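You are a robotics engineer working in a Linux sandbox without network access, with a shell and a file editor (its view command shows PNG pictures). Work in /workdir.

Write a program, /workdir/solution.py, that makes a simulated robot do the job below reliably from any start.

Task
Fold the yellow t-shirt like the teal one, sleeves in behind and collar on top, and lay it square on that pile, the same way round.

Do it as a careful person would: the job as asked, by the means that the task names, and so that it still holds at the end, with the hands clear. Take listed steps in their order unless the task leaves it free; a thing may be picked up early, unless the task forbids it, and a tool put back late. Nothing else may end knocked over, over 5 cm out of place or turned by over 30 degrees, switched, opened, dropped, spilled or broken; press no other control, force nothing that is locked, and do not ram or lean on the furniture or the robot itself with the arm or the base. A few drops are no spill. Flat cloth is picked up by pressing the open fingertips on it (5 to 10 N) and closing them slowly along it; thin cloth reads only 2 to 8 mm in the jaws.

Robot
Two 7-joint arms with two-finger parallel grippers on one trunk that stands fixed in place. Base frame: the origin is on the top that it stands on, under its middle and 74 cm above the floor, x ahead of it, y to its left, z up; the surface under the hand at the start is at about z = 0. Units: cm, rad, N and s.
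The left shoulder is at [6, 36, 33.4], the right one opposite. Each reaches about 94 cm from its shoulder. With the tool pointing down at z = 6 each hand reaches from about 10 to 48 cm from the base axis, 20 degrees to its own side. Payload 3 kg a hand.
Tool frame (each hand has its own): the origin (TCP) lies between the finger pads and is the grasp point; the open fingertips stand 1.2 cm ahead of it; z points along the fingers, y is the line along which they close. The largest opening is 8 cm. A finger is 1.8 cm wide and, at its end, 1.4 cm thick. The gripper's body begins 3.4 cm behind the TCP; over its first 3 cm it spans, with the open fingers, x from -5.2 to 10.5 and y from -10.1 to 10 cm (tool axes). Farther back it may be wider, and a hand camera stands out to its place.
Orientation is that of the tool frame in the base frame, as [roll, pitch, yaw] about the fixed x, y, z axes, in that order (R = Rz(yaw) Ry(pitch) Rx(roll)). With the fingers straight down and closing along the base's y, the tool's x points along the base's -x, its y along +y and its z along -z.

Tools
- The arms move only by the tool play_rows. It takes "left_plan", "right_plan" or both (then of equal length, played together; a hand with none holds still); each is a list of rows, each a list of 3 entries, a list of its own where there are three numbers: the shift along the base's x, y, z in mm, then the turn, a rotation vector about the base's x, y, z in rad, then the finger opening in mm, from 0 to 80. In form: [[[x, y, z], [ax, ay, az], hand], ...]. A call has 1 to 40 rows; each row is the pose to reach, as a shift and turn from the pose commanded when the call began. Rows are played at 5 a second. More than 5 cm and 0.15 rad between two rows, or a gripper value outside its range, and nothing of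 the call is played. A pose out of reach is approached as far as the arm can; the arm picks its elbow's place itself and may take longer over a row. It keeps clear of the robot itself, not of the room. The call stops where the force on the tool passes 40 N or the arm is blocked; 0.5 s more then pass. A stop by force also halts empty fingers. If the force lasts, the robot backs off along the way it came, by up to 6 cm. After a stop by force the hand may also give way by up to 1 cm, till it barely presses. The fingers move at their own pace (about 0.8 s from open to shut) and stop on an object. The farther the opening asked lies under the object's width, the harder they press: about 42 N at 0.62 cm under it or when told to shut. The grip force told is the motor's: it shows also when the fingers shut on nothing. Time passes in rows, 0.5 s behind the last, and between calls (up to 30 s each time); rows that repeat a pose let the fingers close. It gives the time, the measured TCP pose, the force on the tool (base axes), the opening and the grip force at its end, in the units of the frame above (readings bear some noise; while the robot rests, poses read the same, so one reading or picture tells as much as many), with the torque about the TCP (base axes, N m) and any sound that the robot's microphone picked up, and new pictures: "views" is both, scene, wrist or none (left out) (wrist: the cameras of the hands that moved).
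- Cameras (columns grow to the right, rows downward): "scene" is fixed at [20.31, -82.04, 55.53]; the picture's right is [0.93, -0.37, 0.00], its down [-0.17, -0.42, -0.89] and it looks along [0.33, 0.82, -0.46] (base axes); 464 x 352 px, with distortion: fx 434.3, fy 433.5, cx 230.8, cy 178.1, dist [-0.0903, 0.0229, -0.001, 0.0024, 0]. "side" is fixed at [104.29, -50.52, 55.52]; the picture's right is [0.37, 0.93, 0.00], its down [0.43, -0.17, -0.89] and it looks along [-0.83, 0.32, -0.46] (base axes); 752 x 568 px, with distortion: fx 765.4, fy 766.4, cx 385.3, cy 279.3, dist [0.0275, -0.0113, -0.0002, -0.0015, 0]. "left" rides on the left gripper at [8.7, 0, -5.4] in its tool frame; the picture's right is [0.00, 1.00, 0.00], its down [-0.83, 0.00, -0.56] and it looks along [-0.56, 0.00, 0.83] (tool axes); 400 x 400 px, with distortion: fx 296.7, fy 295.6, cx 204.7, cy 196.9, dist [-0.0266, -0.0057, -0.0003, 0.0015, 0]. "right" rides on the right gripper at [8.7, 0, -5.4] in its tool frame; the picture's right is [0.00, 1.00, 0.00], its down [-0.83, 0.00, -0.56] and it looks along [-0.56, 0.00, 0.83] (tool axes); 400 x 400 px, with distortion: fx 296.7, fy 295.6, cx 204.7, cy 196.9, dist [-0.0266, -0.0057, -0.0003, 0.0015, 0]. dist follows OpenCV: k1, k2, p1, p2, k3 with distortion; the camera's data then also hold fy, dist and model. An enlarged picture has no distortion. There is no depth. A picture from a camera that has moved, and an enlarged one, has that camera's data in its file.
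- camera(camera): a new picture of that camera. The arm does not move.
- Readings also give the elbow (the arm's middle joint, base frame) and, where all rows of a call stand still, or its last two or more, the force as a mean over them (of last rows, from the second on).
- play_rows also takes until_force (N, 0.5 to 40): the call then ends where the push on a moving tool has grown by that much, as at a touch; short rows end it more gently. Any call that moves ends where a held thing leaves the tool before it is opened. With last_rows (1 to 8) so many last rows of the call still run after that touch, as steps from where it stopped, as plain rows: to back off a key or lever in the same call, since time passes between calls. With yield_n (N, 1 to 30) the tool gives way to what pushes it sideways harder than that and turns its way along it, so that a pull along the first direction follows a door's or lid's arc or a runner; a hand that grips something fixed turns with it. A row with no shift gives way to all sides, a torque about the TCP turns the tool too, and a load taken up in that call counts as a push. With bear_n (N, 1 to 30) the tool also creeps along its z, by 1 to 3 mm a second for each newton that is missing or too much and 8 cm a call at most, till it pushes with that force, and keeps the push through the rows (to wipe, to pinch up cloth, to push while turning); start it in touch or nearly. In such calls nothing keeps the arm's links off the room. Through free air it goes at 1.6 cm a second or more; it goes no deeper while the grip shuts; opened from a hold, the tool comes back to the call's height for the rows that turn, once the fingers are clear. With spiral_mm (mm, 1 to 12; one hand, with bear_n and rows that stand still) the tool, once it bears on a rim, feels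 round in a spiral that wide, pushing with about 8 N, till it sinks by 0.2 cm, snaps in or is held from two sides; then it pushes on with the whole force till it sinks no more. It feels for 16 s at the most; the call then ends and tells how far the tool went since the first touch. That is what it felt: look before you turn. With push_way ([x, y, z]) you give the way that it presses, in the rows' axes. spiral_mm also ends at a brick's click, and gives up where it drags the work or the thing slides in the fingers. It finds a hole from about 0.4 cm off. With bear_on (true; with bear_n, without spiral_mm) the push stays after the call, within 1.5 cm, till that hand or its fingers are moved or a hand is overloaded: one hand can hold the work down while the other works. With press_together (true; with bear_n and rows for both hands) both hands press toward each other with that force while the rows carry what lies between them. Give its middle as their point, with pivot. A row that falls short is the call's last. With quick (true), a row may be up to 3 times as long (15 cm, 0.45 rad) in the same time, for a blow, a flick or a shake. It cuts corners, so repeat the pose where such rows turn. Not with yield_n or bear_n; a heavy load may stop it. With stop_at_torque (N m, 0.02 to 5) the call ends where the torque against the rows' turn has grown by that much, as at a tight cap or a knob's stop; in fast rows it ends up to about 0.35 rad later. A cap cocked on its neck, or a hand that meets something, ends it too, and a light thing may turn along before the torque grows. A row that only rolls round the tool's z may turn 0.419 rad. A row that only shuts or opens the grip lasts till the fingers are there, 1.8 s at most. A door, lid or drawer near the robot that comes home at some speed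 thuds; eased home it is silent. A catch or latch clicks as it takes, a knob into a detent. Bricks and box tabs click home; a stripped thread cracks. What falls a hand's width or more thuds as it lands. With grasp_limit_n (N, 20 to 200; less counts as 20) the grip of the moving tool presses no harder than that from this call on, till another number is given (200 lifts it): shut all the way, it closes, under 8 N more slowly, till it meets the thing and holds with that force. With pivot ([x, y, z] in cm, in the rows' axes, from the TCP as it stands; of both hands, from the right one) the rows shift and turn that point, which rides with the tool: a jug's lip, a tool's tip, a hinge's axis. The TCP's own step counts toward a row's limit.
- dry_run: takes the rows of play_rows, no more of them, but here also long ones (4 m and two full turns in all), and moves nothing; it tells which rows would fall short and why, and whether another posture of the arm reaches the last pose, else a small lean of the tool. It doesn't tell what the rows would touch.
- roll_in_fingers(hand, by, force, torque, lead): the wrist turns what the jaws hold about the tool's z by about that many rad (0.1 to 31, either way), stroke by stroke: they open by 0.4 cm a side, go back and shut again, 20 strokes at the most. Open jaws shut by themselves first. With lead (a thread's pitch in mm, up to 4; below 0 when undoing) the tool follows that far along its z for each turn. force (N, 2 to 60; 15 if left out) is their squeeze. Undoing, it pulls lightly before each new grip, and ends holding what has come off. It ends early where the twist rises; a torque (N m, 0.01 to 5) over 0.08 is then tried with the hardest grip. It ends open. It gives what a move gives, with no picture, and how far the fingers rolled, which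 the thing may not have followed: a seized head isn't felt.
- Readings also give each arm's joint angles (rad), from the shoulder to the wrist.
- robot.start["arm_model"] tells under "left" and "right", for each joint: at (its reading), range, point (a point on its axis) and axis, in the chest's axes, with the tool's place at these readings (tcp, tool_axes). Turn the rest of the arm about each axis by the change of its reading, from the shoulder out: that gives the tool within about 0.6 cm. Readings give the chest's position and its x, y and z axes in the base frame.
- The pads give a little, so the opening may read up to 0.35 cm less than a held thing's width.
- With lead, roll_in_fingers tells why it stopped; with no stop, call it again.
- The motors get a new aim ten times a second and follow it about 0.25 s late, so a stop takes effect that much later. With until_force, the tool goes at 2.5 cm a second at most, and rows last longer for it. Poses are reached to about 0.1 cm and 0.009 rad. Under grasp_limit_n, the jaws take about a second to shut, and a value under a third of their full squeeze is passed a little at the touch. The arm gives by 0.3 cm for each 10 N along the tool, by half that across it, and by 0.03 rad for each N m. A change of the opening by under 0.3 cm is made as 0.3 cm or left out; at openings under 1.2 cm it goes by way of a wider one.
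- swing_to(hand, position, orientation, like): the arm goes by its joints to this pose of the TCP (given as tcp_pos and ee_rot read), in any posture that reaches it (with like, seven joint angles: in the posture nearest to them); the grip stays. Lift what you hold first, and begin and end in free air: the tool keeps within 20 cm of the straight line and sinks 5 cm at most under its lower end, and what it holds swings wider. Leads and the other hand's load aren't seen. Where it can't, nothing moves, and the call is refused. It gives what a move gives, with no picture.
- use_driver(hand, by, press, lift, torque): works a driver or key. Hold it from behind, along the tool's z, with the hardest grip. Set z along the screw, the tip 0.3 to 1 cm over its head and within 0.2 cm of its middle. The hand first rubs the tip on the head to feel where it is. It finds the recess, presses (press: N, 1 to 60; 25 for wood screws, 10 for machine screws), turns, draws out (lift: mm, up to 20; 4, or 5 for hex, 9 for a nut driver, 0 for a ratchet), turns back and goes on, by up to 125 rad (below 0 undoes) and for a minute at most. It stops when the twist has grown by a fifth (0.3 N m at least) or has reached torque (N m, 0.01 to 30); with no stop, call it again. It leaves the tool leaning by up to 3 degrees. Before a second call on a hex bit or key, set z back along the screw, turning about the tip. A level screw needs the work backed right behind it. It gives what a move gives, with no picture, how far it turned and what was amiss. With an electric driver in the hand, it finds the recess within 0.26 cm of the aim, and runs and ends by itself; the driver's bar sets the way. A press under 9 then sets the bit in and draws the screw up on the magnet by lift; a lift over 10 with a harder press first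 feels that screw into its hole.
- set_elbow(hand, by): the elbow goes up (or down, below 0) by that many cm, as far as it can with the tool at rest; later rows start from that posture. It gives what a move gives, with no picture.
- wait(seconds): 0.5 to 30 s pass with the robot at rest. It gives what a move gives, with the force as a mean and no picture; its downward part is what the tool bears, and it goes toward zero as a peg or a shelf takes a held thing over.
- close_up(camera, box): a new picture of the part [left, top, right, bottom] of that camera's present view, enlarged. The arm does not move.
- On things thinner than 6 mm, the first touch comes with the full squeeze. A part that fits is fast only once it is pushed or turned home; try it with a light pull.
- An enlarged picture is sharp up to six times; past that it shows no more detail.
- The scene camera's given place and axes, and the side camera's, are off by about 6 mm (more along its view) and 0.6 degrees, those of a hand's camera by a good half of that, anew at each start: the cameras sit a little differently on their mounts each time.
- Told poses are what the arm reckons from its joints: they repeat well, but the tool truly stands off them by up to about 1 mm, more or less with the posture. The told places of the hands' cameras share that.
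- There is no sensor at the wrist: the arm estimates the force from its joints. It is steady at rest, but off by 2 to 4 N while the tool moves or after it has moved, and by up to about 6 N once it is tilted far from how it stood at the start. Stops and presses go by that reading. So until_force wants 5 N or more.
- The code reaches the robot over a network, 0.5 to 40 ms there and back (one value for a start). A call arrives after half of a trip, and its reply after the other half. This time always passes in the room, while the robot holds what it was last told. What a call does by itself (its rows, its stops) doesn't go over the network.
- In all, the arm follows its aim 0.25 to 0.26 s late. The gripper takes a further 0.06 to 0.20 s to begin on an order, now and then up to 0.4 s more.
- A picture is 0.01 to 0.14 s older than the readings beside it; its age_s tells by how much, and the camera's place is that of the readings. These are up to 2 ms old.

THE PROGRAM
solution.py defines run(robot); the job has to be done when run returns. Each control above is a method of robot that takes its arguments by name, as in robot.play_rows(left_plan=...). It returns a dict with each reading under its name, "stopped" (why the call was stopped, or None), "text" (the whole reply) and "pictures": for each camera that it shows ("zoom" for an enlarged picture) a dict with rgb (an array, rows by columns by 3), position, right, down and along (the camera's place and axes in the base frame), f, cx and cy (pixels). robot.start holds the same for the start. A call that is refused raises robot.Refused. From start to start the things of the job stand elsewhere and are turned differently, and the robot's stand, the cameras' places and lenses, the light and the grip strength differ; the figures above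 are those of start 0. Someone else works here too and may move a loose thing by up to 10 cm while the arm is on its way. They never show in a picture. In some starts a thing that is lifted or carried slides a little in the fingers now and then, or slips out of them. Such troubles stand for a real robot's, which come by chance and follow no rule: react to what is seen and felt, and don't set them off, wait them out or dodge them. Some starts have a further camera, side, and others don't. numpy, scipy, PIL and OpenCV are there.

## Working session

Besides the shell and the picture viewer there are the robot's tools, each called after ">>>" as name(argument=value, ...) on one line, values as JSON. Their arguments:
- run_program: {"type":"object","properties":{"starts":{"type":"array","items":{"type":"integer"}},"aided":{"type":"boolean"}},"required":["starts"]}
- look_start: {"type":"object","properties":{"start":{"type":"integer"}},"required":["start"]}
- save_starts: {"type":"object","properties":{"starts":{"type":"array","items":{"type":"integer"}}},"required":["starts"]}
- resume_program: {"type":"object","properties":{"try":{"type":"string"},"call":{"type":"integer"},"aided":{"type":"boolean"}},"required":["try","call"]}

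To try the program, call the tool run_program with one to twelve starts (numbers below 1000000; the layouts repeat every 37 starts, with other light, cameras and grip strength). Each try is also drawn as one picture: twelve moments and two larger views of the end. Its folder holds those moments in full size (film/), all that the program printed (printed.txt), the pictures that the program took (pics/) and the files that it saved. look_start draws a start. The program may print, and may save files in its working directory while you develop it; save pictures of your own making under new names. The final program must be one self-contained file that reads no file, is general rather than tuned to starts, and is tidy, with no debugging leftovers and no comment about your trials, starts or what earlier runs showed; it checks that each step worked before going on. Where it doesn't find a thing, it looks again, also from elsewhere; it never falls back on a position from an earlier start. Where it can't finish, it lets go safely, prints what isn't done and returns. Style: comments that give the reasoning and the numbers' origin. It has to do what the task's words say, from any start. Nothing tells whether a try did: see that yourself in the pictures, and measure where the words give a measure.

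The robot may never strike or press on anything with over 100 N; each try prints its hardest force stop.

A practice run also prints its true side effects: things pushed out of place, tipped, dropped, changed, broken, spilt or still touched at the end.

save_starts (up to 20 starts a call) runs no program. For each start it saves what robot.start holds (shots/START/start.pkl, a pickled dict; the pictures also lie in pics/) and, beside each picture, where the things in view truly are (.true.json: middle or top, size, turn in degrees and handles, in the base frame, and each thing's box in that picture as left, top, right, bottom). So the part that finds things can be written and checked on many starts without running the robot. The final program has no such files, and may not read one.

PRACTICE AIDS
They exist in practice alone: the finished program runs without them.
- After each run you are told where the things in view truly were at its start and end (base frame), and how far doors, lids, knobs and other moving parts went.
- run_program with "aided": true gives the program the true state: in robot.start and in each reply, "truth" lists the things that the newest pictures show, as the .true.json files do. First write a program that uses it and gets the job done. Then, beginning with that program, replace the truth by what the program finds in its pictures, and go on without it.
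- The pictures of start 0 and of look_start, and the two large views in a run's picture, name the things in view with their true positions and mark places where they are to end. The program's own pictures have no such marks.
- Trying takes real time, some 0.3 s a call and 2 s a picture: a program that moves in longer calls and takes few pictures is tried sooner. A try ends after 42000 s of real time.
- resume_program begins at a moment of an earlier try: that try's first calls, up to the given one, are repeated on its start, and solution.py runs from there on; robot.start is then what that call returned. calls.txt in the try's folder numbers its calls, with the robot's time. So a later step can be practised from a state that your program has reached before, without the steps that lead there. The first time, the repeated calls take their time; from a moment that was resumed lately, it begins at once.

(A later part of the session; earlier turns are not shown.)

```bash
cd /workdir && cat dev/x6.py
```

```text
def at_speed(stops, speed):
    return [dict(stop, speed=speed) for stop in stops]


def widened(track, span):
    """A drag lay's track with the hands this far apart."""
    return np.c_[np.full(len(track), np.sign(track[0, 0]) * span / 2), track[:, 1:]]


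SITES = dict(cone=lambda: [cone_lay(0)], wide=lambda: [wide_lay(d) for d in (3, 9, 15)],
             deep=lambda: [deep_lay(d) for d in (3, 9, 15)], side=lambda: [side_lay(d) for d in (3, 8, 12)])


class Job(Worker):
    def __init__(self, robot):
        super().__init__(robot)
        self.found = {}
        self.centre = None
        self.forget()
        self.cones = self.side_lays = 0

    def forget(self):
        self.stage, self.tips, self.face_up, self.berth, self.flap_on_top = 'open', [], False, None, False

    def sites(self, kind, hands=HANDS):
        if (kind, hands) not in self.found:
            self.found[kind, hands] = places(self.room, SITES[kind](), hands, 60 if kind == 'side' else 20)
        return self.found[kind, hands]

    def survey(self):
        self.move({h: camera_pose(np.array([33, 24 * SIDE[h], 72]), [40, 24 * SIDE[h], 0]) for h in HANDS}, views='wrist')
        pics = [self.arms.reading['pictures'][h] for h in HANDS]
        LOG.truth(self.arms.reading, 'SURVEY')
        ways, edges = find_table(pics)
        pile = min((r for h, p in zip(HANDS, pics) for r in [find_pile([p], (35, 28 * SIDE[h]))] if r), key=lambda r: r[0])[1]
        self.room = Room(ways, edges, pile.origin, pile.angle)
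        LOG('room', edges, pile.origin.round(1), round(np.degrees(pile.angle)))
        self.sites('wide')
        return max((Shape(pics, (35, y)) for y in (-20, 25)), key=lambda shape: shape.area)

    def see_shirt(self):
        for _ in range(2):
            shape = Shape(self.look(self.centre, self.stage), self.centre)
            if shape.area < 100:
                return self.survey()
            before, self.centre = self.centre, shape.points.mean(0)
            if length(self.centre - before) < 15:
                break
        LOG('area', round(shape.area), 'red', len(shape.red))
        return shape

    def carry_cost(self, a, b):
        return 0.3 * worry(self.room.off_robot(swept(a[1:5], b[1:5])).min()) + 0.003 * length(a[4] - a[1])

    def hang_out(self, shape=None, spot=None, heading=None):
        if shape:
            holder = min(HANDS, key=lambda h: self.room.plan({h: [(*spot, 1.5, heading)], OTHER[h]: [PARK[OTHER[h]]]})[0]
                         + reach_cost(h, np.array([*spot, 30])))
            start = np.append(spot, 1.5)
        else:
            holder, = self.holding
            start, heading = self.arms.now(holder)[:3], self.arms.now(holder)[3]
        options = []
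        for _, cost, frame, _, lay, _ in self.sites('cone', (holder,)):
            a = frame(lay.a)
            middle = [bearing(xy[:2] - BASE[holder]) - SIDE[holder] * 0.785 for xy in (start, a[0])]
            h0, h1 = middle + wrap(np.array([heading, frame.angle + np.pi]) - middle)
            track = [(*start, h0), (*(start[:2] + 4 * unit(heading)), max(24, start[2]), h0), (*(a[0, :2] + start[:2]) / 2, 50, (h0 + h1) / 2),
                     (*a[0, :2], 54, h1), (*a[0], h1), (*a[1], h1)]
            options.append((cost, {holder: track, OTHER[holder]: [PARK[OTHER[holder]]]}, frame))
        twists = (0, -0.5, 0.5, -1, 1, np.pi) if shape else (0,)
        stops, frame = self.take(shape, options, [holder] if shape else [], 28, 1.8, 'CONE', twists=twists)
        self.forget()
        self.cones += 1
        self.centre = frame([0, 15])
        self.move(*stops)
        free, held = OTHER[holder], self.arms.now(holder)[:3]
        shape = Shape(self.watch(free, frame([0, 6]), 40, 'cone'), frame([0, 6]))
        points = shape.grid.xy[shape.depth > 1.0]
        points = points[(length(points - frame([0, 4])) < 20) & (self.room.free(points) > 1)]
        if not len(points):
            raise Setback('the trailing tip is not on the bare table')
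        tip = np.append(points[length(points - held[:2]).argmax()], 1.5)
        self.spread(shape, 'wide', {free: [(tip, held), (held, tip)], holder: [(held, tip), (tip, held)]}, free)

    def spread(self, shape, kind, grips, free=None):
        options = []
        for _, cost, frame, hand, lay, _ in self.sites(kind):
            p, q = grips[hand][0]
            chord = length(p - q)
            span = max(chord, 46) if free and STRETCH else chord
            a, b = (frame(np.vstack([widened(t[:1], chord), widened(t, span)])) for t in (lay.a, lay.b))
            a, b = carried(hand, p, q, a, b)
            options.append((cost + self.carry_cost(a, b), facing(hand, a, b), (frame, span, chord)))
        stops, (frame, span, chord) = self.take(shape, options, [free] if free else HANDS, tag=kind.upper())
        self.forget()
        self.centre = frame([0, -16])
        LOG('lay', kind, 'chord', round(chord, 1), frame.origin.round(), round(np.degrees(frame.angle)), frame.sign)
        self.move(*stops[:4])
        out = {h: np.append(direction(stops[3][h][:2] - stops[3][OTHER[h]][:2]), np.zeros(5)) for h in HANDS}
        if span > chord:
            self.arms.move(dict({h: stops[3][h] + out[h] * (49 - chord) / 2 for h in HANDS}, speed=2), until_force=6)
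            slack = span - (length(self.arms.now('left')[:3] - self.arms.now('right')[:3]) - 1.5)
            LOG('stretched to', round(span - slack + 1.5, 1))
            stops = [{h: stop[h] - out[h] * slack / 2 for h in HANDS} for stop in stops]
        LOG.truth(self.arms.picture_reply('left'), 'HANG')
        self.move(*at_speed(stops[4:7], LAY_SPEED), *at_speed(stops[7:], 12))
        self.tips = [self.arms.now(h)[:2] for h in HANDS]
        self.release(HANDS)

    def side_grips(self, shape, side, corners):
        """How rough the hold is, where the shoulder and the hem are to be pinched, and whether that side lies folded over."""
        frame = side.frame
        folded = self.flap_on_top and frame.sign == self.berth.sign
        if not (side.shoulder or folded):
            return None
        x = FOLD - 1.2 * folded
        top = frame([x, shape.extent(frame, 1, [x], 1)[0] - 1.4])
        near = frame(HEM - [6.5 * folded, 0])
        rough = 1.2
        clean = [apex + 1.8 * inward for flaw, apex, inward in corners if flaw < 0.8 and length(apex - near) < 6]
        let_go = [tip for tip in self.tips if length(tip - near) < 10]
        if clean and not folded:
            hem, rough = clean[0], 0
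        else:
            hem = shape.tip((let_go or [near])[0], frame.axes[0] - frame.axes[1], 7)
            rough = 0.9 if folded else 1.2 if let_go else 1.5
        if hem is None or min(self.room.free(top), self.room.free(hem)) < 0.5:
            return None
        local = np.array([frame.local(top), frame.local(hem)])
        local[1, 0] = HEM[0] if not rough else x if folded else np.clip(local[1, 0], FOLD, HEM[0])
        local[1, 1] = local[0, 1] - np.sqrt(length(top - hem) ** 2 - (local[1, 0] - x) ** 2)
        LOG('  side', frame.sign, 'rough', rough, 'folded', folded, local.round(1).tolist(), 'seen', frame.local(hem).round(1))
        return rough, np.append(top, 1.5), np.append(hem, 1.5), local, folded

    def lay_on_side(self, shape, sides, corners):
        face_up = self.face_up or len(shape.red) > 25
        options = []
        for side in sides:
            grips = self.side_grips(shape, side, corners)
            if not grips:
                continue
            rough, top, hem, local, folded = grips
            for _, cost, berth, hand, lay, _ in self.sites('side'):
                flips = berth.sign != side.frame.sign
                ends_up, flap_on_top = face_up != flips, flips != folded
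                more = 1 if ends_up else 0 if flap_on_top else 2
                a, b = carried(hand, top, hem, *map(berth, side_tracks(12 - lay.cost / 0.06, local)))
                options.append((cost + 0.8 * more + 1.5 * rough + self.carry_cost(a, b), facing(hand, a, b), (berth, ends_up, flap_on_top)))
        if not options:
            raise NoWay('no shoulder and hem corner to take')
        stops, result = self.take(shape, sorted(options, key=lambda o: o[0])[:36], HANDS, tag='SIDE', twist_cost=0.4)
        berth = result[0]
        self.forget()
        self.side_lays += 1
        self.centre = berth([-3, -20])
        LOG('berth', berth([0, -21.5]).round(), round(np.degrees(berth.angle)), berth.sign, 'was up', face_up, 'ends up, flap on top', result[1:])
        self.move(*stops[:4])
        LOG.truth(self.arms.picture_reply('left', 'right'), 'HANG')
        self.move(*at_speed(stops[4:6], LAY_SPEED), *at_speed(stops[6:], 10))
        self.release(HANDS)
        self.berth, self.face_up, self.flap_on_top = result
        self.stage = 'side' if self.flap_on_top and not self.face_up else 'open'

    def open_out(self, shape):
        sides, corners = find_top(shape), shape.corners()
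        LOG('corners', [(round(f, 2), p.round(1).tolist()) for f, p, u in corners[:4]])
        corners = [c for c in corners if all(length(c[1] - s.cuff) > 11 for s in sides if s.sleeve)]
        try:
            if sides and self.side_lays < 4 * self.cones:
                return self.lay_on_side(shape, sides, corners)
        except NoWay as why:
            LOG(why)
        for flaw, apex, inward in corners:
            hem = apex + 1.8 * inward
            for tip in self.tips:
                cuff = shape.tip(tip, direction(tip - shape.points.mean(0)))
                if flaw < 0.8 and cuff is not None and 24 < length(cuff - hem) < 37 and min(self.room.free(cuff), self.room.free(hem)) > 1:
                    try:
                        return self.spread(shape, 'deep', {h: [(np.append(cuff, 1.5), np.append(hem, 1.5))] for h in HANDS})
                    except NoWay as why:
                        LOG(why)
        lobes = [lobe for lobe in shape.lobes() if self.room.free(lobe[1]) > 1.5]
        if shape.area < 600 and not self.cones:
            lobes = sorted((l for l in lobes[1:] if l[0] > 0.8 * lobes[1][0]), key=lambda l: length(l[1] - lobes[0][1])) + lobes
        tips = [(s.cuff, bearing(s.frame([0, -25]) - s.cuff)) for s in sides if s.sleeve and self.room.free(s.cuff) > 1.5]
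        for spot, heading in tips + [lobe[1:] for lobe in lobes]:
            try:
                return self.hang_out(shape, spot, heading)
            except NoWay as why:
                if self.holding:
                    raise
        raise Setback('nothing to take hold of')

    def fold_far_side(self, shape):
        far = [s for s in find_top(shape) if s.frame.sign != self.berth.sign and s.sleeve]
        if not far or len(shape.red) > 25:
            LOG('far sleeve not flat or face up')
            return False
        frame = far[0].frame
        ys = np.arange(-36, -5, 2.0)
        slope, _ = np.polyfit(ys, shape.extent(frame, 0, ys, -1), 1)
        frame = Frame(frame.origin, frame.angle - frame.sign * np.arctan(slope), frame.sign)
        near = -shape.extent(frame, 0, ys, -1)
        cuff = shape.tip(far[0].cuff, frame.axes[0] + 0.15 * frame.axes[1], 3)
        hem = shape.tip(frame(HEM), frame.axes[0] - frame.axes[1], 9)
        LOG('near edge', near.round(1).tolist(), 'slope', round(slope, 3), 'hem', None if hem is None else frame.local(hem).round(1), 'cuff', frame.local(cuff).round(1),
            'bottom', shape.extent(frame, 1, np.arange(-8, 15, 3), -1).round(1).tolist())
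        if hem is None or np.ptp(near) > 2 or abs(near.mean() - FOLD) > 1.6 or length(frame.local(hem) - HEM) > (3 if self.side_lays < 3 else 7):
            return False
        fold = FOLD - 0.3 - 0.5 * (near.mean() - FOLD)
        a, b = (frame(t * [-1, 1, 1]) for t in far_tracks([frame.local(cuff), frame.local(hem)], fold))
        stops, _ = self.take(shape, [(0, facing(h, a, b), h) for h in HANDS], HANDS, 28, tag='FAR')
        self.stage, self.centre = 'strip', frame([0, -21])
        self.move(*at_speed(stops, 13))
        self.release(HANDS)
        return True

    def fold_in_half(self, shape):
        misfit, frame = min(collars(shape), key=lambda c: c[0] + abs(wrap(c[1].angle - self.berth.angle)) / 2)
        ys = np.arange(-36, -5, 2.0)
        slope, _ = np.polyfit(ys, shape.extent(frame, 0, ys, 1) + shape.extent(frame, 0, ys, -1), 1)
        frame = Frame(frame.origin, frame.angle - np.arctan(slope / 2))
        right, left = shape.extent(frame, 0, ys, 1), shape.extent(frame, 0, ys, -1)
        middle = (right + left).mean() / 2
        bottom = shape.extent(frame, 1, middle + np.arange(-8, 9, 2), -1)
        LOG('strip', round(misfit, 2), 'widths', (right - left).round(1).tolist(), 'middle', round(middle, 1), 'bottom', bottom.round(1).tolist())
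        if misfit > 0.3 or abs(right - left - 2 * FOLD).max() > 3.5:
            return False
        ends = []
        for x in middle + np.array([7.5, -7.5]):
            start = shape.extent(frame, 1, [x], 1)[0] - 1.5
            r = start + 22
            ends.append(frame([(x, start - 2 * r * t, z) for t, z in ((0, 1.5), (0.2, 0.6 * r), (0.5, 0.88 * r), (0.8, 0.6 * r), (1, 3.6))]))
        stops, _ = self.take(shape, [(0, facing(h, *ends), h) for h in HANDS], HANDS, 36, 2.1, 'HALF')
        self.stage, self.centre = 'packet', frame([0, -33])
        self.move(*at_speed(stops, 16))
        self.release(HANDS, 36)
        return True

    def transfer(self, shape):
        fits = find_folded(shape)
        frame = min(fits, key=lambda f: abs(wrap(f[1].angle - self.berth.angle - np.pi)))[1]
        local = frame.local(shape.points)
        LOG('packet', [round(f[0], 2) for f in fits], np.ptp(local, axis=0).round(1), 'widths',
            (shape.extent(frame, 0, range(-9, 9, 3), 1) - shape.extent(frame, 0, range(-9, 9, 3), -1)).round(1).tolist())
        opening, inset, drag = TRANSFER
        grip = shape.extent(frame, 1, [0], -1)[0] + inset
        pile, reach, head = Frame(self.room.pile, self.room.collar), 11.3 - grip, frame.angle
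        lift = frame([(0, grip, 2), (0, grip + 3, 13), (0, grip + 10, 29)])
        lay = pile([(0, 11.3 - t, PILE_TOP + z) for t, z in ((-drag, reach + 1), (4 - drag / 2, reach - 6), (reach - 7, 8), (reach, 2.8))])
        rated = []
        for turn in wrap(pile.angle - head) + np.array([0, 2 * np.pi, -2 * np.pi]):
            if abs(turn) > 5.5:
                continue
            way = [np.append(lift[-1] + t * (lay[0] + [0, 0, 3] - lift[-1]), head + t * turn) for t in (0.33, 0.67, 1)]
            track = np.vstack([np.c_[lift, [head] * 3], way, np.c_[lay, [head + turn] * 4]])
            for h in HANDS:
                for tilt in (0, 0.3, -0.3, 0.55, -0.55):
                    for twist in (np.pi / 2, -np.pi / 2):
                        cost, poses = self.room.plan({h: track, OTHER[h]: [PARK[OTHER[h]]]}, [twist], 0, [tilt], True)
                        rated.append((cost + abs(tilt) + 0.05 * abs(turn), poses, (h, round(turn, 1), tilt, round(twist, 1))))
        hand = min(rated, key=lambda r: r[0])[2][0]
        stops, info = self.take_planned(shape, [r for r in rated if r[2][0] == hand], [hand], opening, 2.6, 'TRANSFER')
        LOG('transfer', info, 'variant', TRANSFER)
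        self.stage, self.centre = 'placed', pile.origin
        self.move(*at_speed(stops[:2], 15), views='both')
        self.move(*at_speed(stops[2:5], 18), views='both')
        self.move(*at_speed(stops[5:], 12), views='both')
        self.release([hand], opening)
        self.watch(hand, pile.origin, 42, 'END')
        self.arms.picture('scene')
        return True

    def recover(self):
        self.holding = {h for h in self.holding if self.arms.width(h) > 0.1}
        empty = [h for h in HANDS if h not in self.holding and self.arms.now(h)[2] < 13]
        if self.holding and max(self.arms.now(h)[2] for h in self.holding) < 12:
            self.release(HANDS)
        elif len(self.holding) == 2:
            self.release([min(HANDS, key=lambda h: self.room.free(self.arms.now(h)[:2]))])
        elif empty:
            self.release(empty)
        if self.holding:
            self.hang_out()

    def run(self):
        shape = self.survey()
        self.centre = shape.points.mean(0)
        steps = dict(side=self.fold_far_side, strip=self.fold_in_half, packet=self.transfer)
        while self.arms.reading['time_s'] < (230 if self.stage == 'open' else 300):
            try:
                if self.holding:
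                    self.recover()
                elif self.stage == 'open' or not steps[self.stage](shape):
                    if self.stage not in ('open', 'side'):
                        return
                    self.open_out(shape)
            except Setback as why:
                LOG('SETBACK', why)
                if self.holding:
                    continue
            if self.stage == 'placed':
                return
            shape = self.see_shirt()


def picture_reply(self, *cameras):
    return [self.robot.camera(camera=c) for c in cameras][-1]


Arms.picture_reply = picture_reply


def run(robot):
    global STRETCH, PINCH_DZ, LAY_SPEED, TRANSFER
    k = STARTS.index(START)
    STRETCH, PINCH_DZ, LAY_SPEED = k % 4 < 3, (0, -0.35)[k % 2], (18, 24)[k // 2 % 2]
    TRANSFER = ((40, 1.3, 6), (60, 2.2, 6), (50, 1.5, 12))[k % 3]
    LOG('variant', STRETCH, PINCH_DZ, LAY_SPEED, TRANSFER)
    try:
        Job(robot).run()
    except Exception:
        import traceback
        LOG('FAILED', traceback.format_exc()[-900:])


STARTS = [0, 31, 4, 7, 9, 11, 12, 14, 2, 21, 5, 13]
```

```bash
cd /workdir && cat dev/a_core.py dev/log.py dev/b_arms.py dev/c_plan.py
```

```text
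import re

import cv2
import numpy as np
from scipy import ndimage, optimize
from scipy.spatial.transform import Rotation

HANDS = ('left', 'right')
OTHER = {'left': 'right', 'right': 'left'}
SIDE = {'left': 1, 'right': -1}
BASE = {'left': np.array([6.0, 36.0]), 'right': np.array([6.0, -36.0])}
CAMERA_AT = np.array([8.7, 0.0, -5.4])
CAMERA_SLANT = 0.594


def unit(angle):
    return np.stack([np.cos(angle), np.sin(angle)], -1)


def bearing(v):
    return np.arctan2(v[..., 1], v[..., 0])


def wrap(angle):
    return (angle + np.pi) % (2 * np.pi) - np.pi


def length(v):
    return np.linalg.norm(v, axis=-1)


def direction(v):
    return v / (length(v)[..., None] + 1e-9)


def project(pic, points):
    d = points - np.asarray(pic['position'])
    depth = d @ np.asarray(pic['along'])
    ahead = depth > 1
    depth = np.where(ahead, depth, 1)
    x, y = d @ np.asarray(pic['right']) / depth, d @ np.asarray(pic['down']) / depth
    r2 = x * x + y * y
    k1, k2, p1, p2, k3 = pic.get('dist', np.zeros(5))
    radial = 1 + r2 * (k1 + r2 * (k2 + r2 * k3))
    u = pic['f'] * (x * radial + 2 * p1 * x * y + p2 * (r2 + 2 * x * x)) + pic['cx']
    v = pic.get('fy', pic['f']) * (y * radial + p1 * (r2 + 2 * y * y) + 2 * p2 * x * y) + pic['cy']
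    good = ahead & (r2 < 1.5)
    return np.where(good, u, -99).astype(np.float32), np.where(good, v, -99).astype(np.float32)


def hsv(rgb):
    return cv2.split(cv2.cvtColor(cv2.GaussianBlur(rgb, (0, 0), 0.8).astype(np.float32) / 255, cv2.COLOR_RGB2HSV))


def is_yellow(rgb):
    h, s, v = hsv(rgb)
    return (h > 33) & (h < 66) & (s > 0.48) & (v > 0.08)


def is_teal(rgb):
    h, s, v = hsv(rgb)
    return (h > 164) & (h < 200) & (s > 0.33) & (v > 0.12)


def is_table(rgb):
    h, s, v = hsv(rgb)
    return (h > 62) & (h < 152) & (s > 0.1) & (s < 0.5) & (v > 0.1)


class Grid:
    def __init__(self, centre, half, step):
        self.step = step
        self.origin = np.asarray(centre[:2], float) - half
        self.n = int(2 * half / step)
        self.xy = self.origin + step * np.moveaxis(np.indices((self.n, self.n)), 0, -1)

    def sample(self, pic, image, z, outside=0):
        u, v = project(pic, np.dstack([self.xy, np.full((self.n, self.n), z)]))
        return cv2.remap(image.astype(np.float32), u, v, cv2.INTER_LINEAR, borderValue=outside)

    def read(self, field, xy):
        index = np.moveaxis((xy - self.origin) / self.step, -1, 0)
        return ndimage.map_coordinates(field, index.reshape(2, -1), order=1, mode='nearest').reshape(xy.shape[:-1])


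def largest(mask):
    labels, count = ndimage.label(mask)
    if not count:
        return mask
    return labels == 1 + np.argmax(np.bincount(labels.ravel())[1:])


def find_table(pics):
    grid = Grid((25, 0), 95, 1.0)
    score = np.zeros((grid.n, grid.n))
    for pic in pics:
        rgb = pic['rgb']
        top = is_table(rgb) | is_yellow(rgb) | is_teal(rgb)
        h, s, v = hsv(rgb)
        vote = np.where(top, 1.0, np.where((s > 0.1) & (h < 45), -1.0, -0.3))
        score += grid.sample(pic, vote, 0.0)
    score = np.clip(score, -1, 1)
    seen = score != 0
    xy, score = grid.xy[seen], score[seen]
    best = (-np.inf,)
    for angle in np.radians(np.arange(0, 90)):
        ways = unit(angle + np.arange(4) * np.pi / 2)
        along = np.rint(xy @ ways.T).astype(int)
        edges = np.full(4, 30)
        for k in list(range(4)) * 3:
            inside = (np.delete(along, k, 1) <= np.delete(edges, k)).all(1)
            gain = np.cumsum(np.bincount(along[inside, k].clip(0), score[inside]))
            edges[k] = np.argmax(gain)
        if gain.max() > best[0]:
            best = (gain.max(), ways, edges.astype(float))
    return best[1], best[2]


import os, time, json
class Log:
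    def __init__(s): s.f=open('log.txt','a'); s.t0=time.time(); s.n=0
    def __call__(s,*a): print(*a,file=s.f,flush=True)
    def call(s,arms,paths,opt):
        l=arms.reading; s.n+=1
        o=[f"m{s.n} t={l['time_s']:.1f} real={time.time()-s.t0:.0f} rows={len(next(iter(paths.values())))}"]
        for h,p in paths.items():
            e=length(arms.now(h)[:3]-p[-1][:3])
            o.append(f"{h[0]}:{np.round(arms.now(h)[:6],1).tolist()} F{l[h+'_force']} w{l[h+'_width']}"+(f' ERR{e:.1f}' if e>0.6 else '')+f" e{length(links(h,arms.now(h))[0][5]-l[h+'_elbow']):.0f}")
        s(*o,opt or '', l['stopped'] or '')
        for line in l['text'].split('\n'):
            if line and not any(line.startswith(k) for k in ('time_s','left_','right_','chest','left joints','right joints','stopped')): s('     |',line[:300])
    def truth(s,rep,tag=''):
        s(tag,'PICS',sorted(f[:3] for f in os.listdir('pics'))[-1] if os.path.isdir('pics') else '')
        for t in rep.get('truth',[]):
            if 'yellow' in t['name']: s(tag,'TRUTH',t['own_corners'],'neck',t['neck'],'open',t['lies_open'],'top',t['top_z']); return t
LOG=Log()
START=int(os.getcwd().split('start')[-1].split('_')[0]) if 'start' in os.getcwd() else -1


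def pose(xy, z, yaw, lean=(0, 0), grip=0):
    return np.array([xy[0], xy[1], z, yaw, lean[0], lean[1], grip], float)


def attitude(p):
    tip = np.stack([p[..., 5], -p[..., 4], 0 * p[..., 4]], -1)
    return Rotation.from_rotvec(tip) * Rotation.from_euler('z', p[..., 3]) * Rotation.from_euler('y', np.pi)


def camera_pose(at, target, grip=80, yaw=None):
    d = np.asarray(target, float) - at
    yaw = bearing(d) if yaw is None else yaw
    p = pose(at, at[2], yaw, d[:2] / (length(d[:2]) + 1e-9) * np.arctan2(length(d[:2]), -d[2]) - CAMERA_SLANT * unit(yaw), grip)
    p[:3] -= attitude(p).apply(CAMERA_AT)
    return p


class Arms:
    def __init__(self, robot):
        self.robot = robot
        self.reading = robot.start
        self.grip = {h: 80.0 if robot.start[h + '_width'] > 4 else 0.0 for h in HANDS}

    def width(self, hand):
        return self.reading[hand + '_width']

    def now(self, hand):
        place = np.array(self.reading[hand + '_tcp_pos'])
        turn = Rotation.from_euler('xyz', self.reading[hand + '_ee_rot'])
        z = turn.apply([0, 0, 1])
        lean = z[:2] / (length(z[:2]) + 1e-9) * np.arctan2(length(z[:2]), -z[2])
        x = (Rotation.from_rotvec([-lean[1], lean[0], 0]) * turn).apply([-1, 0, 0])
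        middle = bearing(place[:2] - BASE[hand]) - SIDE[hand] * 0.785
        return pose(place, place[2], middle + wrap(bearing(x) - middle), lean, self.grip[hand])

    def rows(self, hand, path):
        start = self.now(hand)
        turns = (attitude(path) * attitude(start).inv()).as_rotvec()
        for before, turn in zip(turns, turns[1:]):
            other_way = turn - 2 * np.pi * direction(turn)
            if length(other_way - before) < length(turn - before):
                turn[:] = other_way
        return [[((p[:3] - start[:3]) * 10).tolist(), t.tolist(), float(p[6])] for p, t in zip(path, turns)]

    def play(self, paths, views='none', **options):
        done, count = 0, len(next(iter(paths.values())))
        while done < count:
            plans = {h: self.rows(h, np.array(p[done:done + 40])) for h, p in paths.items()}
            turned = np.max([[length(np.array(row[1])) for row in plan] for plan in plans.values()], 0)
            part = int(np.argmax(np.append(turned, 9) > 2.7))
            done += part
            self.reading = self.robot.play_rows(**{h + '_plan': plan[:part] for h, plan in plans.items()},
                                                views=views if done == count else 'none', **options)
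            self.grip.update({h: plan[part - 1][2] for h, plan in plans.items()})
            LOG.call(self, {h: p[:done] for h, p in paths.items()}, options)
            if self.reading['stopped']:
                return False
        return all(length(self.now(h)[:3] - p[-1][:3]) < 1.0 for h, p in paths.items())

    def paths(self, stops):
        """stops: dicts hand -> pose, with optional 'speed' (cm/s) and 'stay' (rows)"""
        at = {h: self.now(h) for h in HANDS if any(h in s for s in stops)}
        paths, self.ends = {h: [] for h in at}, []
        for stop in stops:
            goal = {h: np.array(stop.get(h, at[h]), float) for h in at}
            step = stop.get('speed', 23) / 5
            count = max(max(length(goal[h][:3] - at[h][:3]) / step, length(goal[h][3:6] - at[h][3:6]) / 0.13) for h in at)
            count = max(1, int(np.ceil(count)))
            for h in at:
                for t in [*np.arange(1, count + 1) / count, *[1] * stop.get('stay', 0)]:
                    paths[h].append(np.append((at[h] + t * (goal[h] - at[h]))[:6], goal[h][6]))
            at = goal
            self.ends.append(len(paths[h]))
        return paths

    def move(self, *stops, **options):
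        return self.play(self.paths(stops), **options)

    def falls_short(self, stops):
        """None if all is in reach, else the number of the first stop that is not."""
        paths = self.paths(stops)
        count = len(next(iter(paths.values())))
        keep = np.unique(np.r_[np.array(self.ends) - 1, np.linspace(0, count - 1, max(2, 40 - len(stops))).round().astype(int)])
        try:
            text = self.robot.dry_run(**{h + '_plan': self.rows(h, np.array(p)[keep]) for h, p in paths.items()})['text']
        except self.robot.Refused as e:
            LOG('   refused', e)
            return 0
        rows = [int(n) for n in re.findall(r'fall short: row (\d+)', text)]
        if 'short' not in text:
            return None
        first = int(np.searchsorted(self.ends, keep[min(rows, default=1) - 1], side='right'))
        LOG('   dry stop', first, 'of', len(stops), {h[0]: np.round(p[keep[min(rows, default=1) - 1]][:6], 1).tolist() for h, p in paths.items()}, re.sub(r'row [\d,]+ |would |the ', '', text[:330]).replace('\n', ' | '))
        return first

    def picture(self, camera, box=None):
        if box is None:
            return self.robot.camera(camera=camera)['pictures'][camera]
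        return self.robot.close_up(camera=camera, box=[int(b) for b in box])['pictures']['zoom']


RADII = np.array([9, 8, 8, 7, 6.5, 6.5, 6, 6, 7, 7, 6, 5, 4, 5.3, 4, 3, 2.5], np.float32)
TWISTS = (0, -0.5, 0.5, -1.0, 1.0, -1.57, 1.57)
TILTS = np.array([0, 0.25, -0.3, -0.55])
PILE_HALF = np.array([11.45, 9.45])
PILE_TOP = 4.2


def links(hand, p):
    x, y, z = np.moveaxis(attitude(p.reshape(-1, 7)).as_matrix().reshape(*p.shape[:-1], 3, 3), -1, 0)
    tcp, shoulder = p[..., :3], np.append(BASE[hand], 33.4)
    flange = tcp - 20.7 * z
    out = direction((flange - shoulder) * [1, 1, 0])
    wrist = flange - 8.8 * direction(out - z * (out * z).sum(-1, keepdims=True))
    span, way = length(wrist - shoulder)[..., None], direction(wrist - shoulder)
    along = (32.66 ** 2 - 39.28 ** 2 + span ** 2) / (2 * span)
    up = [0, 0, 1] * (way * out).sum(-1, keepdims=True) - out * way[..., 2:]
    elbow = shoulder + along * way + np.sqrt((32.66 ** 2 - along ** 2).clip(0)) * direction(up)
    spheres = ([shoulder * [1, 1, t] + 0 * tcp for t in (0.25, 0.6, 1)]
               + [shoulder + t * (elbow - shoulder) for t in (0.33, 0.67, 1)]
               + [elbow + t * (wrist - elbow) for t in (0.25, 0.5, 0.75, 1)]
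               + [flange, flange + 8 * z] + [tcp - 7 * z + t * y for t in (-6.5, 0, 6.5)] + [tcp - 6 * z + 8 * x, tcp - z])
    return np.stack(spheres, -2), span[..., 0]


def worry(margin):
    return np.exp(-np.maximum(margin, -8) / 1.2)


class Room:
    def __init__(self, ways, edges, pile, collar):
        self.ways, self.edges, self.pile, self.collar = ways, edges, np.asarray(pile), collar

    def inside_edge(self, xy):
        return (self.edges - xy @ self.ways.T).min(-1)

    def off_pile(self, xy, z=0):
        beyond = abs((xy - self.pile) @ unit(self.collar + np.array([0, np.pi / 2])).T) - PILE_HALF
        beyond = np.concatenate([beyond, (0 * beyond[..., 0] + np.where(z > PILE_TOP, z - PILE_TOP, -99))[..., None]], -1)
        return length(beyond.clip(0)) + beyond.max(-1).clip(max=0)

    def off_robot(self, xy):
        return np.minimum.reduce([length(xy) - 5.5] + [length(xy - BASE[h]) - 9 for h in HANDS])

    def free(self, xy):
        return np.minimum.reduce([self.inside_edge(xy), self.off_pile(xy), self.off_robot(xy)])

    def over_pile(self, spheres):
        return (self.off_pile(spheres[..., 12:, :2], spheres[..., 12:, 2]) - RADII[12:].clip(max=3.5)).min(-1)

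    def arm_cost(self, hand, poses, on_pile=False):
        spheres, span = links(hand, poses)
        margins = [span - 20, 72 - span,
                   10 * (2.86 - abs(poses[..., 3] - bearing(poses[..., :2] - BASE[hand]) + SIDE[hand] * 0.785)),
                   (length(spheres[..., :2]) - RADII).min(-1) - 1.5,
                   (length(spheres[..., 10:, None, :] - spheres[..., None, :3, :]) - RADII[10:, None] - RADII[:3]).min((-1, -2)) + 0.5]
        if not on_pile:
            margins.append(self.over_pile(spheres) - 0.5)
        return spheres.astype(np.float32), worry(np.array(margins)).sum(0)

    def plan(self, tracks, twists=TWISTS, twist_cost=0.15, tilts=TILTS, on_pile=False):
        poses, spheres, cost = {}, {}, {}
        for hand, track in tracks.items():
            track = np.asarray(track, float)
            if track.shape[1] == 7:
                poses[hand], extra = track[:, None, None], 0
            else:
                yaw = np.unwrap(track[:, 3])[:, None] + twists
                yaw -= 2 * np.pi * np.rint((yaw - bearing(track[:, :2] - BASE[hand])[:, None] + SIDE[hand] * 0.785).mean(0) / (2 * np.pi))
                p = poses[hand] = np.zeros((*yaw.shape, len(tilts), 7))
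                p[..., :3], p[..., 3] = track[:, None, None, :3], yaw[..., None]
                p[..., 4:6] = unit(p[..., 3]) * np.array(tilts)[:, None]
                p[..., :2] -= 1.2 * p[..., 4:6]
                extra = twist_cost * np.abs(twists)[:, None] + 0.2 * np.abs(tilts)
            spheres[hand], cost[hand] = self.arm_cost(hand, poses[hand], on_pile)
            cost[hand] = cost[hand] + extra
        a, b = (spheres[h].reshape(len(spheres[h]), -1, 3) for h in HANDS)
        apart = np.sqrt(abs((a * a).sum(-1)[:, :, None] + (b * b).sum(-1)[:, None] - 2 * a @ b.transpose(0, 2, 1)))
        apart = apart.reshape(-1, *spheres['left'].shape[1:4], *spheres['right'].shape[1:4])
        gap = ((apart - RADII[:, None, None, None]).min(3) - RADII).min(-1)
        total = worry(gap) + cost['left'][..., None, None] + cost['right'][:, None, None]
        each = total.min((2, 4))
        overall = (each.mean(0) + each.max(0)) / 2
        i, j = np.unravel_index(overall.argmin(), overall.shape)
        chosen = total[:, i, :, j]
        ti, tj = np.unravel_index(chosen.reshape(len(chosen), -1).argmin(1), chosen.shape[1:])
        every = np.arange(len(chosen))
        pick = lambda h, twist, tilt: poses[h][every % len(poses[h]), twist, tilt]
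        return overall[i, j], dict(left=pick('left', i, ti), right=pick('right', j, tj))


def gaps(a, b, first=0):
    return (length(a[..., first:, None, :] - b[..., None, first:, :]) - RADII[first:, None] - RADII[first:]).min((-1, -2))


def reach_cost(hand, points):
    xy = points[..., :2]
    radius = length(xy - BASE[hand])
    farthest = 8.8 + np.sqrt(72 ** 2 - (points[..., 2] - 12.7) ** 2)
    return worry(radius - 19) + worry(farthest - radius) + worry(length(xy) - 14) + worry(length(xy - BASE[OTHER[hand]]) - 20)
```

```bash
cd /workdir && cat dev/d_shirt.py dev/e_see.py
```

```text
FOLD = 9.45
SHOULDER = np.array([FOLD, -3.2])
SLEEVE = np.array([23.2, -11.7])
HEM = np.array([15.0, -41.7])
HALF_OUTLINE = np.array([(0, -1.3), (3, -1.1), (4.3, -0.7), (5.15, -0.15), (6.3, -1), (13.8, -4), (19.5, -7.2), (25.1, -11.4),
                         (19.9, -19.1), (16.3, -18), (16.3, -43), (0, -43)])


class Frame:
    def __init__(self, origin, angle, sign=1):
        self.origin, self.angle, self.sign = np.asarray(origin, float), angle, sign
        self.axes = np.array([sign * unit(angle - np.pi / 2), unit(angle)])

    def __call__(self, points):
        points = np.array(points, float)
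        points[..., :2] = self.origin + points[..., :2] @ self.axes
        return points

    def local(self, xy):
        return (xy - self.origin) @ self.axes.T


def facing(first, a, b):
    """Tracks for two hands at points a and b (rows of x, y, z); hand `first` is at a."""
    a, b = np.broadcast_arrays(np.asarray(a, float), np.asarray(b, float))
    way = bearing(b - a)
    return {first: np.c_[a, way], OTHER[first]: np.c_[b, way + np.pi]}


def patch(xs, ys):
    return np.array([(x, y) for x in xs for y in ys], float)


def swept(a, b):
    ends = along_edges(np.c_[np.broadcast_arrays(a[:, :2], b[:, :2])], 7)
    return np.linspace(ends[:, :2], ends[:, 2:], 7).reshape(-1, 2)


class Lay:
    """a, b: tracks; bare: (points, margin); loose: points; later: pairs of tracks by the same hands; free: by either"""

    def __init__(self, a, b, bare, loose, later=(), either=(), cost=0.0, signs=(1,)):
        self.a, self.b = np.array(a, float), np.array(b, float)
        self.swept = swept(self.a, self.b)
        self.bare, self.loose, self.later, self.either, self.cost, self.signs = bare, loose, later, either, cost, signs


def cone_lay(drag):
    return Lay([(0, 4 - drag, 51), (0, 37, 22)], [(0, -12, 75), (0, 0, 1.5)], [(patch((-4, 4), (-4, 8)), 2)], patch((-6, 6), (15, 30)))


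def drag_tracks(span, drop, drag):
    run = drop - 2 + drag
    rows = np.array([(0, -run, drop + 2), (0, -0.47 * run, 0.5 * drop + 2), (0, -3.5, 6), (0, 0, 2.6)])
    return rows + [span / 2, 0, 0], rows - [span / 2, 0, 0]


def wide_lay(drag):
    a, b = drag_tracks(46, 33, drag)
    later = [(a[-1:], [(-4, -27, 1.5)]), ([(4, -27, 1.5)], b[-1:])]
    bare = [(patch((-11, 0, 11), (-28, -20)), 0), (np.array([a[-1, :2], b[-1, :2]]), 2.5), (patch((-11, 0, 11), [0]), 0)]
    return Lay(a, b, bare, patch((-17, 17), (-31, -20, -10)), later, cost=0.06 * (15 - drag), signs=(1,))


def deep_lay(drag):
    a, b = drag_tracks(31, 44, drag)
    bare = [(np.array([(20, -25), (14, -34), (0, -15), (-15, -12)]), 0), (np.array([a[-1, :2], b[-1, :2], (20, -15.5)]), 2.5)]
    return Lay(a, b, bare, np.array([(-22, -29), (0, -32), (4, -44)]), [([(20, -15.5, 1.5)], b[-1:])], cost=0.06 * (15 - drag), signs=(1, -1))


def side_tracks(drag, points=(SHOULDER, HEM)):
    out = []
    for x, y in points:
        flap = max(x - FOLD, 0)
        out.append(np.array([(x - 33 - drag, y, 36), (x - 16 - drag / 2, y, 19), (x - 5, y, 6.5), (x - 0.3 * flap, y, 2.8 + 0.3 * flap),
                             (x - flap, y, 2.8 + 0.62 * flap), (x - 2 * flap, y, 2.7)]))
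    return out


def far_tracks(points=(SLEEVE, HEM), fold=FOLD):
    return [np.array([(-fold - (x - fold) * across, y, 1.5 + max(x - fold, 2) * up + end) for across, up, end in
                      ((1, 0, 0), (0.7, 0.6, 0), (0, 0.85, 0), (-0.7, 0.5, 0.6), (-1, 0, 1.5))]) for x, y in points]


def half_tracks():
    return [np.array([(x, -3, 1.5), (x, -22, 19), (x, -42, 3)]) for x in (7.8, -7.8)]


def side_lay(drag):
    return Lay(*side_tracks(drag), [(patch((-FOLD, 0, FOLD), np.linspace(-43, 0, 9)), 0.5), (np.array([SLEEVE, HEM]) * [-1, 1], 1.5)],
               patch([-16.3], np.linspace(-43, -5, 4)), [far_tracks()], [half_tracks()], 0.06 * (12 - drag), (1, -1))


def places(room, lays, hands=HANDS, count=24):
    spots = patch(np.arange(10, 66, 2.0), np.arange(-44, 45, 2.0))
    spots = spots[room.free(spots) > 3]
    found = []
    for lay in lays:
        middle = lay.bare[0][0].mean(0)
        for angle in np.radians(np.arange(0, 360, 10)):
            for sign in lay.signs:
                turned = Frame((0, 0), angle, sign)
                origins = spots - turned(middle)
                cost = lay.cost + sum(worry(room.free(origins[:, None] + turned(points)).min(1) - margin) for points, margin in lay.bare)
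                near = cost < 6
                if not near.any():
                    continue
                origins, cost = np.c_[origins[near], np.zeros(near.sum())][:, None], cost[near]
                cost += 0.2 * worry(room.free(origins[..., :2] + turned(lay.loose)).min(1) / 4)
                cost += worry(room.off_robot(origins[..., :2] + turned(lay.swept)).min(1) - 1)
                cost += 0.3 * worry(room.inside_edge(origins[..., :2] + turned([lay.a[-1, :2], lay.b[-1, :2]])).min(1) / 4 + 3)
                for hand in hands:
                    if direction(turned(lay.a[-1] - lay.b[-1])[:2])[1] * SIDE[hand] < -0.45:
                        continue
                    total = cost.copy()
                    for a, b in [(lay.a, lay.b), *lay.later]:
                        total += (reach_cost(hand, origins + turned(a)) + reach_cost(OTHER[hand], origins + turned(b))).max(1) / 2
                    for a, b in lay.either:
                        total += np.minimum(*((reach_cost(h, origins + turned(a)) + reach_cost(OTHER[h], origins + turned(b))).max(1) for h in HANDS)) / 2
                    found += [(total[i], cost[i], Frame(origins[i, 0, :2], angle, sign), hand, lay) for i in np.argsort(total)[:3:2]]
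    rated = []
    for _, cost, frame, hand, lay in sorted(found, key=lambda f: f[0])[:count]:
        parts = [room.plan(facing(hand, frame(a), frame(b)))[0] for a, b in [(lay.a, lay.b), *lay.later]]
        parts += [min(room.plan(facing(h, frame(a), frame(b)))[0] for h in HANDS) for a, b in lay.either]
        rated.append((cost + sum(parts), cost + sum(parts[1:]), frame, hand, lay, parts))
    return sorted(rated, key=lambda r: r[0])


def is_print(rgb):
    h, s, v = hsv(rgb)
    return ((h < 16) | (h > 345) | ((h > 85) & (h < 150))) & (s > 0.5) & (v > 0.1)


def is_red(rgb):
    h, s, v = hsv(rgb)
    return ((h < 16) | (h > 345)) & (s > 0.55) & (v > 0.1)


def is_shirt(rgb):
    return is_yellow(rgb) | is_print(rgb)


def unhidden(pic):
    v, u = np.indices(pic['rgb'].shape[:2])
    return ((v - pic['cy']) / pic['f'] < 0.24) | (abs(u - pic['cx']) / pic['f'] < 0.3)


def signed_distance(mask):
    return np.where(mask, ndimage.distance_transform_edt(mask) - 0.5, 0.5 - ndimage.distance_transform_edt(~mask))


class Shape:
    def __init__(self, pics, centre, test=is_shirt, z=0.5):
        self.grid = grid = Grid(centre, 45, 0.25)
        depths = []
        for pic in pics:
            vote = grid.sample(pic, np.where(test(pic['rgb']), 1, -1) * unhidden(pic), z)
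            seen = abs(vote) > 1e-3
            if (vote > 0).any():
                nearest = ndimage.distance_transform_edt(~seen, return_distances=False, return_indices=True)
                blob = ndimage.binary_fill_holes(ndimage.binary_opening(vote[tuple(nearest)] > 0, iterations=2))
                depths.append(np.where(ndimage.binary_closing(seen), signed_distance(blob) * grid.step, np.nan))
        low, high = (how.reduce(depths + [np.full_like(grid.xy[..., 0], np.nan)]) for how in (np.fmin, np.fmax))
        both = np.nan_to_num(low + np.minimum(high - low, 0.8) / 2, nan=-1)
        self.mask = ndimage.binary_fill_holes(largest(ndimage.gaussian_filter(both, 1) > 0))
        self.points = grid.xy[self.mask]
        self.area = len(self.points) * grid.step ** 2
        self.depth = signed_distance(self.mask) * grid.step
        self.red = grid.xy[self.mask & (sum(grid.sample(p, is_red(p['rgb']), z) for p in pics) > 0.5)]
        self.outline = np.zeros((0, 2))
        if self.area:
            ring = max(cv2.findContours(self.mask.astype(np.uint8), cv2.RETR_EXTERNAL, cv2.CHAIN_APPROX_NONE)[0], key=len)
            ring = ndimage.gaussian_filter1d(grid.origin + grid.step * ring[:, 0, ::-1], 1.0, axis=0, mode='wrap')
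            self.outline = along_edges(ring if cv2.contourArea(ring.astype(np.float32), True) > 0 else ring[::-1], 0.25)

    def inside(self, xy):
        return self.grid.read(self.depth, np.asarray(xy, float))

    def extent(self, frame, across, ats, way):
        """How far the cloth reaches along one of the frame's axes (`across`), at these places on the other axis."""
        local = frame.local(self.points)
        return np.array([way * (way * local[abs(local[:, 1 - across] - at) < 0.4, across]).max(initial=-99) for at in ats])

    def tip(self, near, way, reach=6):
        fit_for_pinch = (self.depth > 1.15) & (length(self.grid.xy - near) < reach)
        points = self.grid.xy[fit_for_pinch]
        return points[np.argmax(points @ way)] if len(points) else None

    def still_at(self, pic, spot):
        near = Grid(spot, 7, 0.5)
        rows = np.indices(pic['rgb'].shape[:2])[0]
        vote = near.sample(pic, np.where(is_shirt(pic['rgb']), 1, -1) * ((rows - pic['cy']) / pic['f'] < 0.22), 0.5)
        depth = self.inside(near.xy)
        wrong = [((sign * depth > 1.5) & (sign * vote < -0.5)).mean() for sign in (1, -1)]
        LOG('   still', np.round(wrong, 2))
        return wrong[0] < 0.1 and wrong[1] < 0.25

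    def lobes(self):
        core = self.depth > min(4.5, 0.8 * self.depth.max())
        beyond, nearest = ndimage.distance_transform_edt(~core, return_indices=True)
        beyond = beyond * self.grid.step * (self.depth > 1.1)
        found = []
        for _ in range(6):
            index = np.unravel_index(beyond.argmax(), beyond.shape)
            spot = self.grid.xy[index]
            found.append((beyond[index], spot, bearing(self.grid.xy[tuple(nearest[:, index[0], index[1]])] - spot)))
            beyond[length(self.grid.xy - spot) < 6] = 0
        return found

    def corners(self):
        ring, found = self.outline, []
        arm = np.arange(6, 45)
        for i in range(len(ring)):
            lines = []
            for part in (ring[(i + arm) % len(ring)], ring[(i - arm) % len(ring)]):
                middle = part.mean(0)
                spread, axes = np.linalg.eigh(np.cov((part - middle).T))
                lines.append((middle, axes[:, 1] * np.sign(axes[:, 1] @ (middle - ring[i])), np.sqrt(abs(spread[0]))))
            (p, u, rough_u), (q, v, rough_v) = lines
            angle = np.arccos(np.clip(u @ v, -1, 1))
            if not 0.95 < angle < 2.0 or self.inside(ring[i] + 3 * (u + v)) < 1:
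                continue
            apex = p + u * np.linalg.solve(np.c_[u, -v], q - p)[0]
            flaw = rough_u + rough_v + 0.3 * length(apex - ring[i]) + 0.6 * abs(angle - 1.5)
            found.append((flaw, apex, direction(u + v)))
        found.sort(key=lambda c: c[0])
        best = []
        for corner in found:
            if all(length(corner[1] - other[1]) > 6 for other in best):
                best.append(corner)
        return best


PILE_OUTLINE = np.array([(0, 10.3), (3, 10.5), (5, 11.1), (6.6, 9.9), (8.7, 9.1), (9.2, 8), (9, -2), (8.7, -9), (7.7, -10.7), (0, -11.4)])


def mirrored(half):
    return np.vstack([half, half[::-1] * [-1, 1]])


def along_edges(polygon, step=0.5):
    walked = np.r_[0, np.cumsum(length(np.diff(polygon, axis=0)))]
    return np.stack([np.interp(np.linspace(0, walked[-1], int(walked[-1] / step) + 2), walked, c) for c in polygon.T], -1)


def fit(shape, points, frame, slack=0.6):
    def misses(p):
        depth = shape.inside(Frame(p[:2], p[2] / 20, frame.sign)(points))
        return depth - np.clip(np.median(depth), -0.7, 0.7)
    found = optimize.least_squares(misses, [*frame.origin, 20 * frame.angle], loss='cauchy', f_scale=slack, max_nfev=40)
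    return Frame(found.x[:2], found.x[2] / 20, frame.sign), found.fun


def find_pile(pics, near):
    shape = Shape(pics, near, is_teal, PILE_TOP - 0.4)
    if shape.area < 200:
        return None
    return find_folded(shape)[0]


EDGE = along_edges(HALF_OUTLINE, 0.6)
COLLAR = mirrored(EDGE[(EDGE[:, 0] < 8.3) & (EDGE[:, 1] > -5)])
SHOULDER_EDGE = EDGE[(EDGE[:, 0] > 7) & (EDGE[:, 0] < 13) & (EDGE[:, 1] > -5)]
SLEEVE_EDGE = EDGE[(EDGE[:, 0] > 13) & (EDGE[:, 1] > -21)]


def rms(values):
    return float(np.sqrt(np.mean(np.square(values))))


def collars(shape):
    ring = shape.outline
    angles = bearing(np.roll(ring, -22, 0) - np.roll(ring, 22, 0)) - np.pi / 2
    frames = [Frame(p + 1.2 * unit(a), a) for p, a in zip(ring[::2], angles[::2])]
    rough = shape.inside([f(COLLAR) for f in frames]).std(1)
    minima = np.flatnonzero(rough == ndimage.minimum_filter1d(rough, 11, mode='wrap'))
    fits = [fit(shape, COLLAR, frames[i]) for i in minima[np.argsort(rough[minima])[:6]]]
    return sorted(((rms(miss), frame) for frame, miss in fits), key=lambda f: f[0])


class Side:
    """One side of the shirt's top; its frame's x points to that side."""

    def __init__(self, shape, collar, sign):
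        self.frame = frame = Frame(collar.origin, collar.angle, sign)
        self.shoulder = rms(shape.inside(frame(SHOULDER_EDGE)) - np.median(shape.inside(frame(COLLAR)))) < 0.45
        own, miss = fit(shape, SLEEVE_EDGE, frame)
        self.sleeve = rms(miss) < 0.35 and length(own([16, -11]) - frame([16, -11])) < 3.5 and abs(own.angle - frame.angle) < 0.3
        self.cuff = own(SLEEVE)


def find_top(shape):
    for misfit, collar in collars(shape):
        sides = [Side(shape, collar, sign) for sign in (1, -1)]
        if misfit < 0.27 and any(s.sleeve for s in sides) or misfit < 0.18 and all(s.shoulder for s in sides):
            LOG('top', round(misfit, 2), collar.origin.round(1), round(np.degrees(collar.angle)), [(s.shoulder, s.sleeve) for s in sides])
            return sides
    return []


def find_folded(shape):
    middle, _, degrees = cv2.minAreaRect(shape.outline.astype(np.float32))
    fits = [fit(shape, along_edges(mirrored(PILE_OUTLINE)), Frame(middle, np.radians(degrees + 90 * k), 1)) for k in range(4)]
    return sorted(((np.minimum(miss ** 2, 2).mean(), frame) for frame, miss in fits), key=lambda f: f[0])
```

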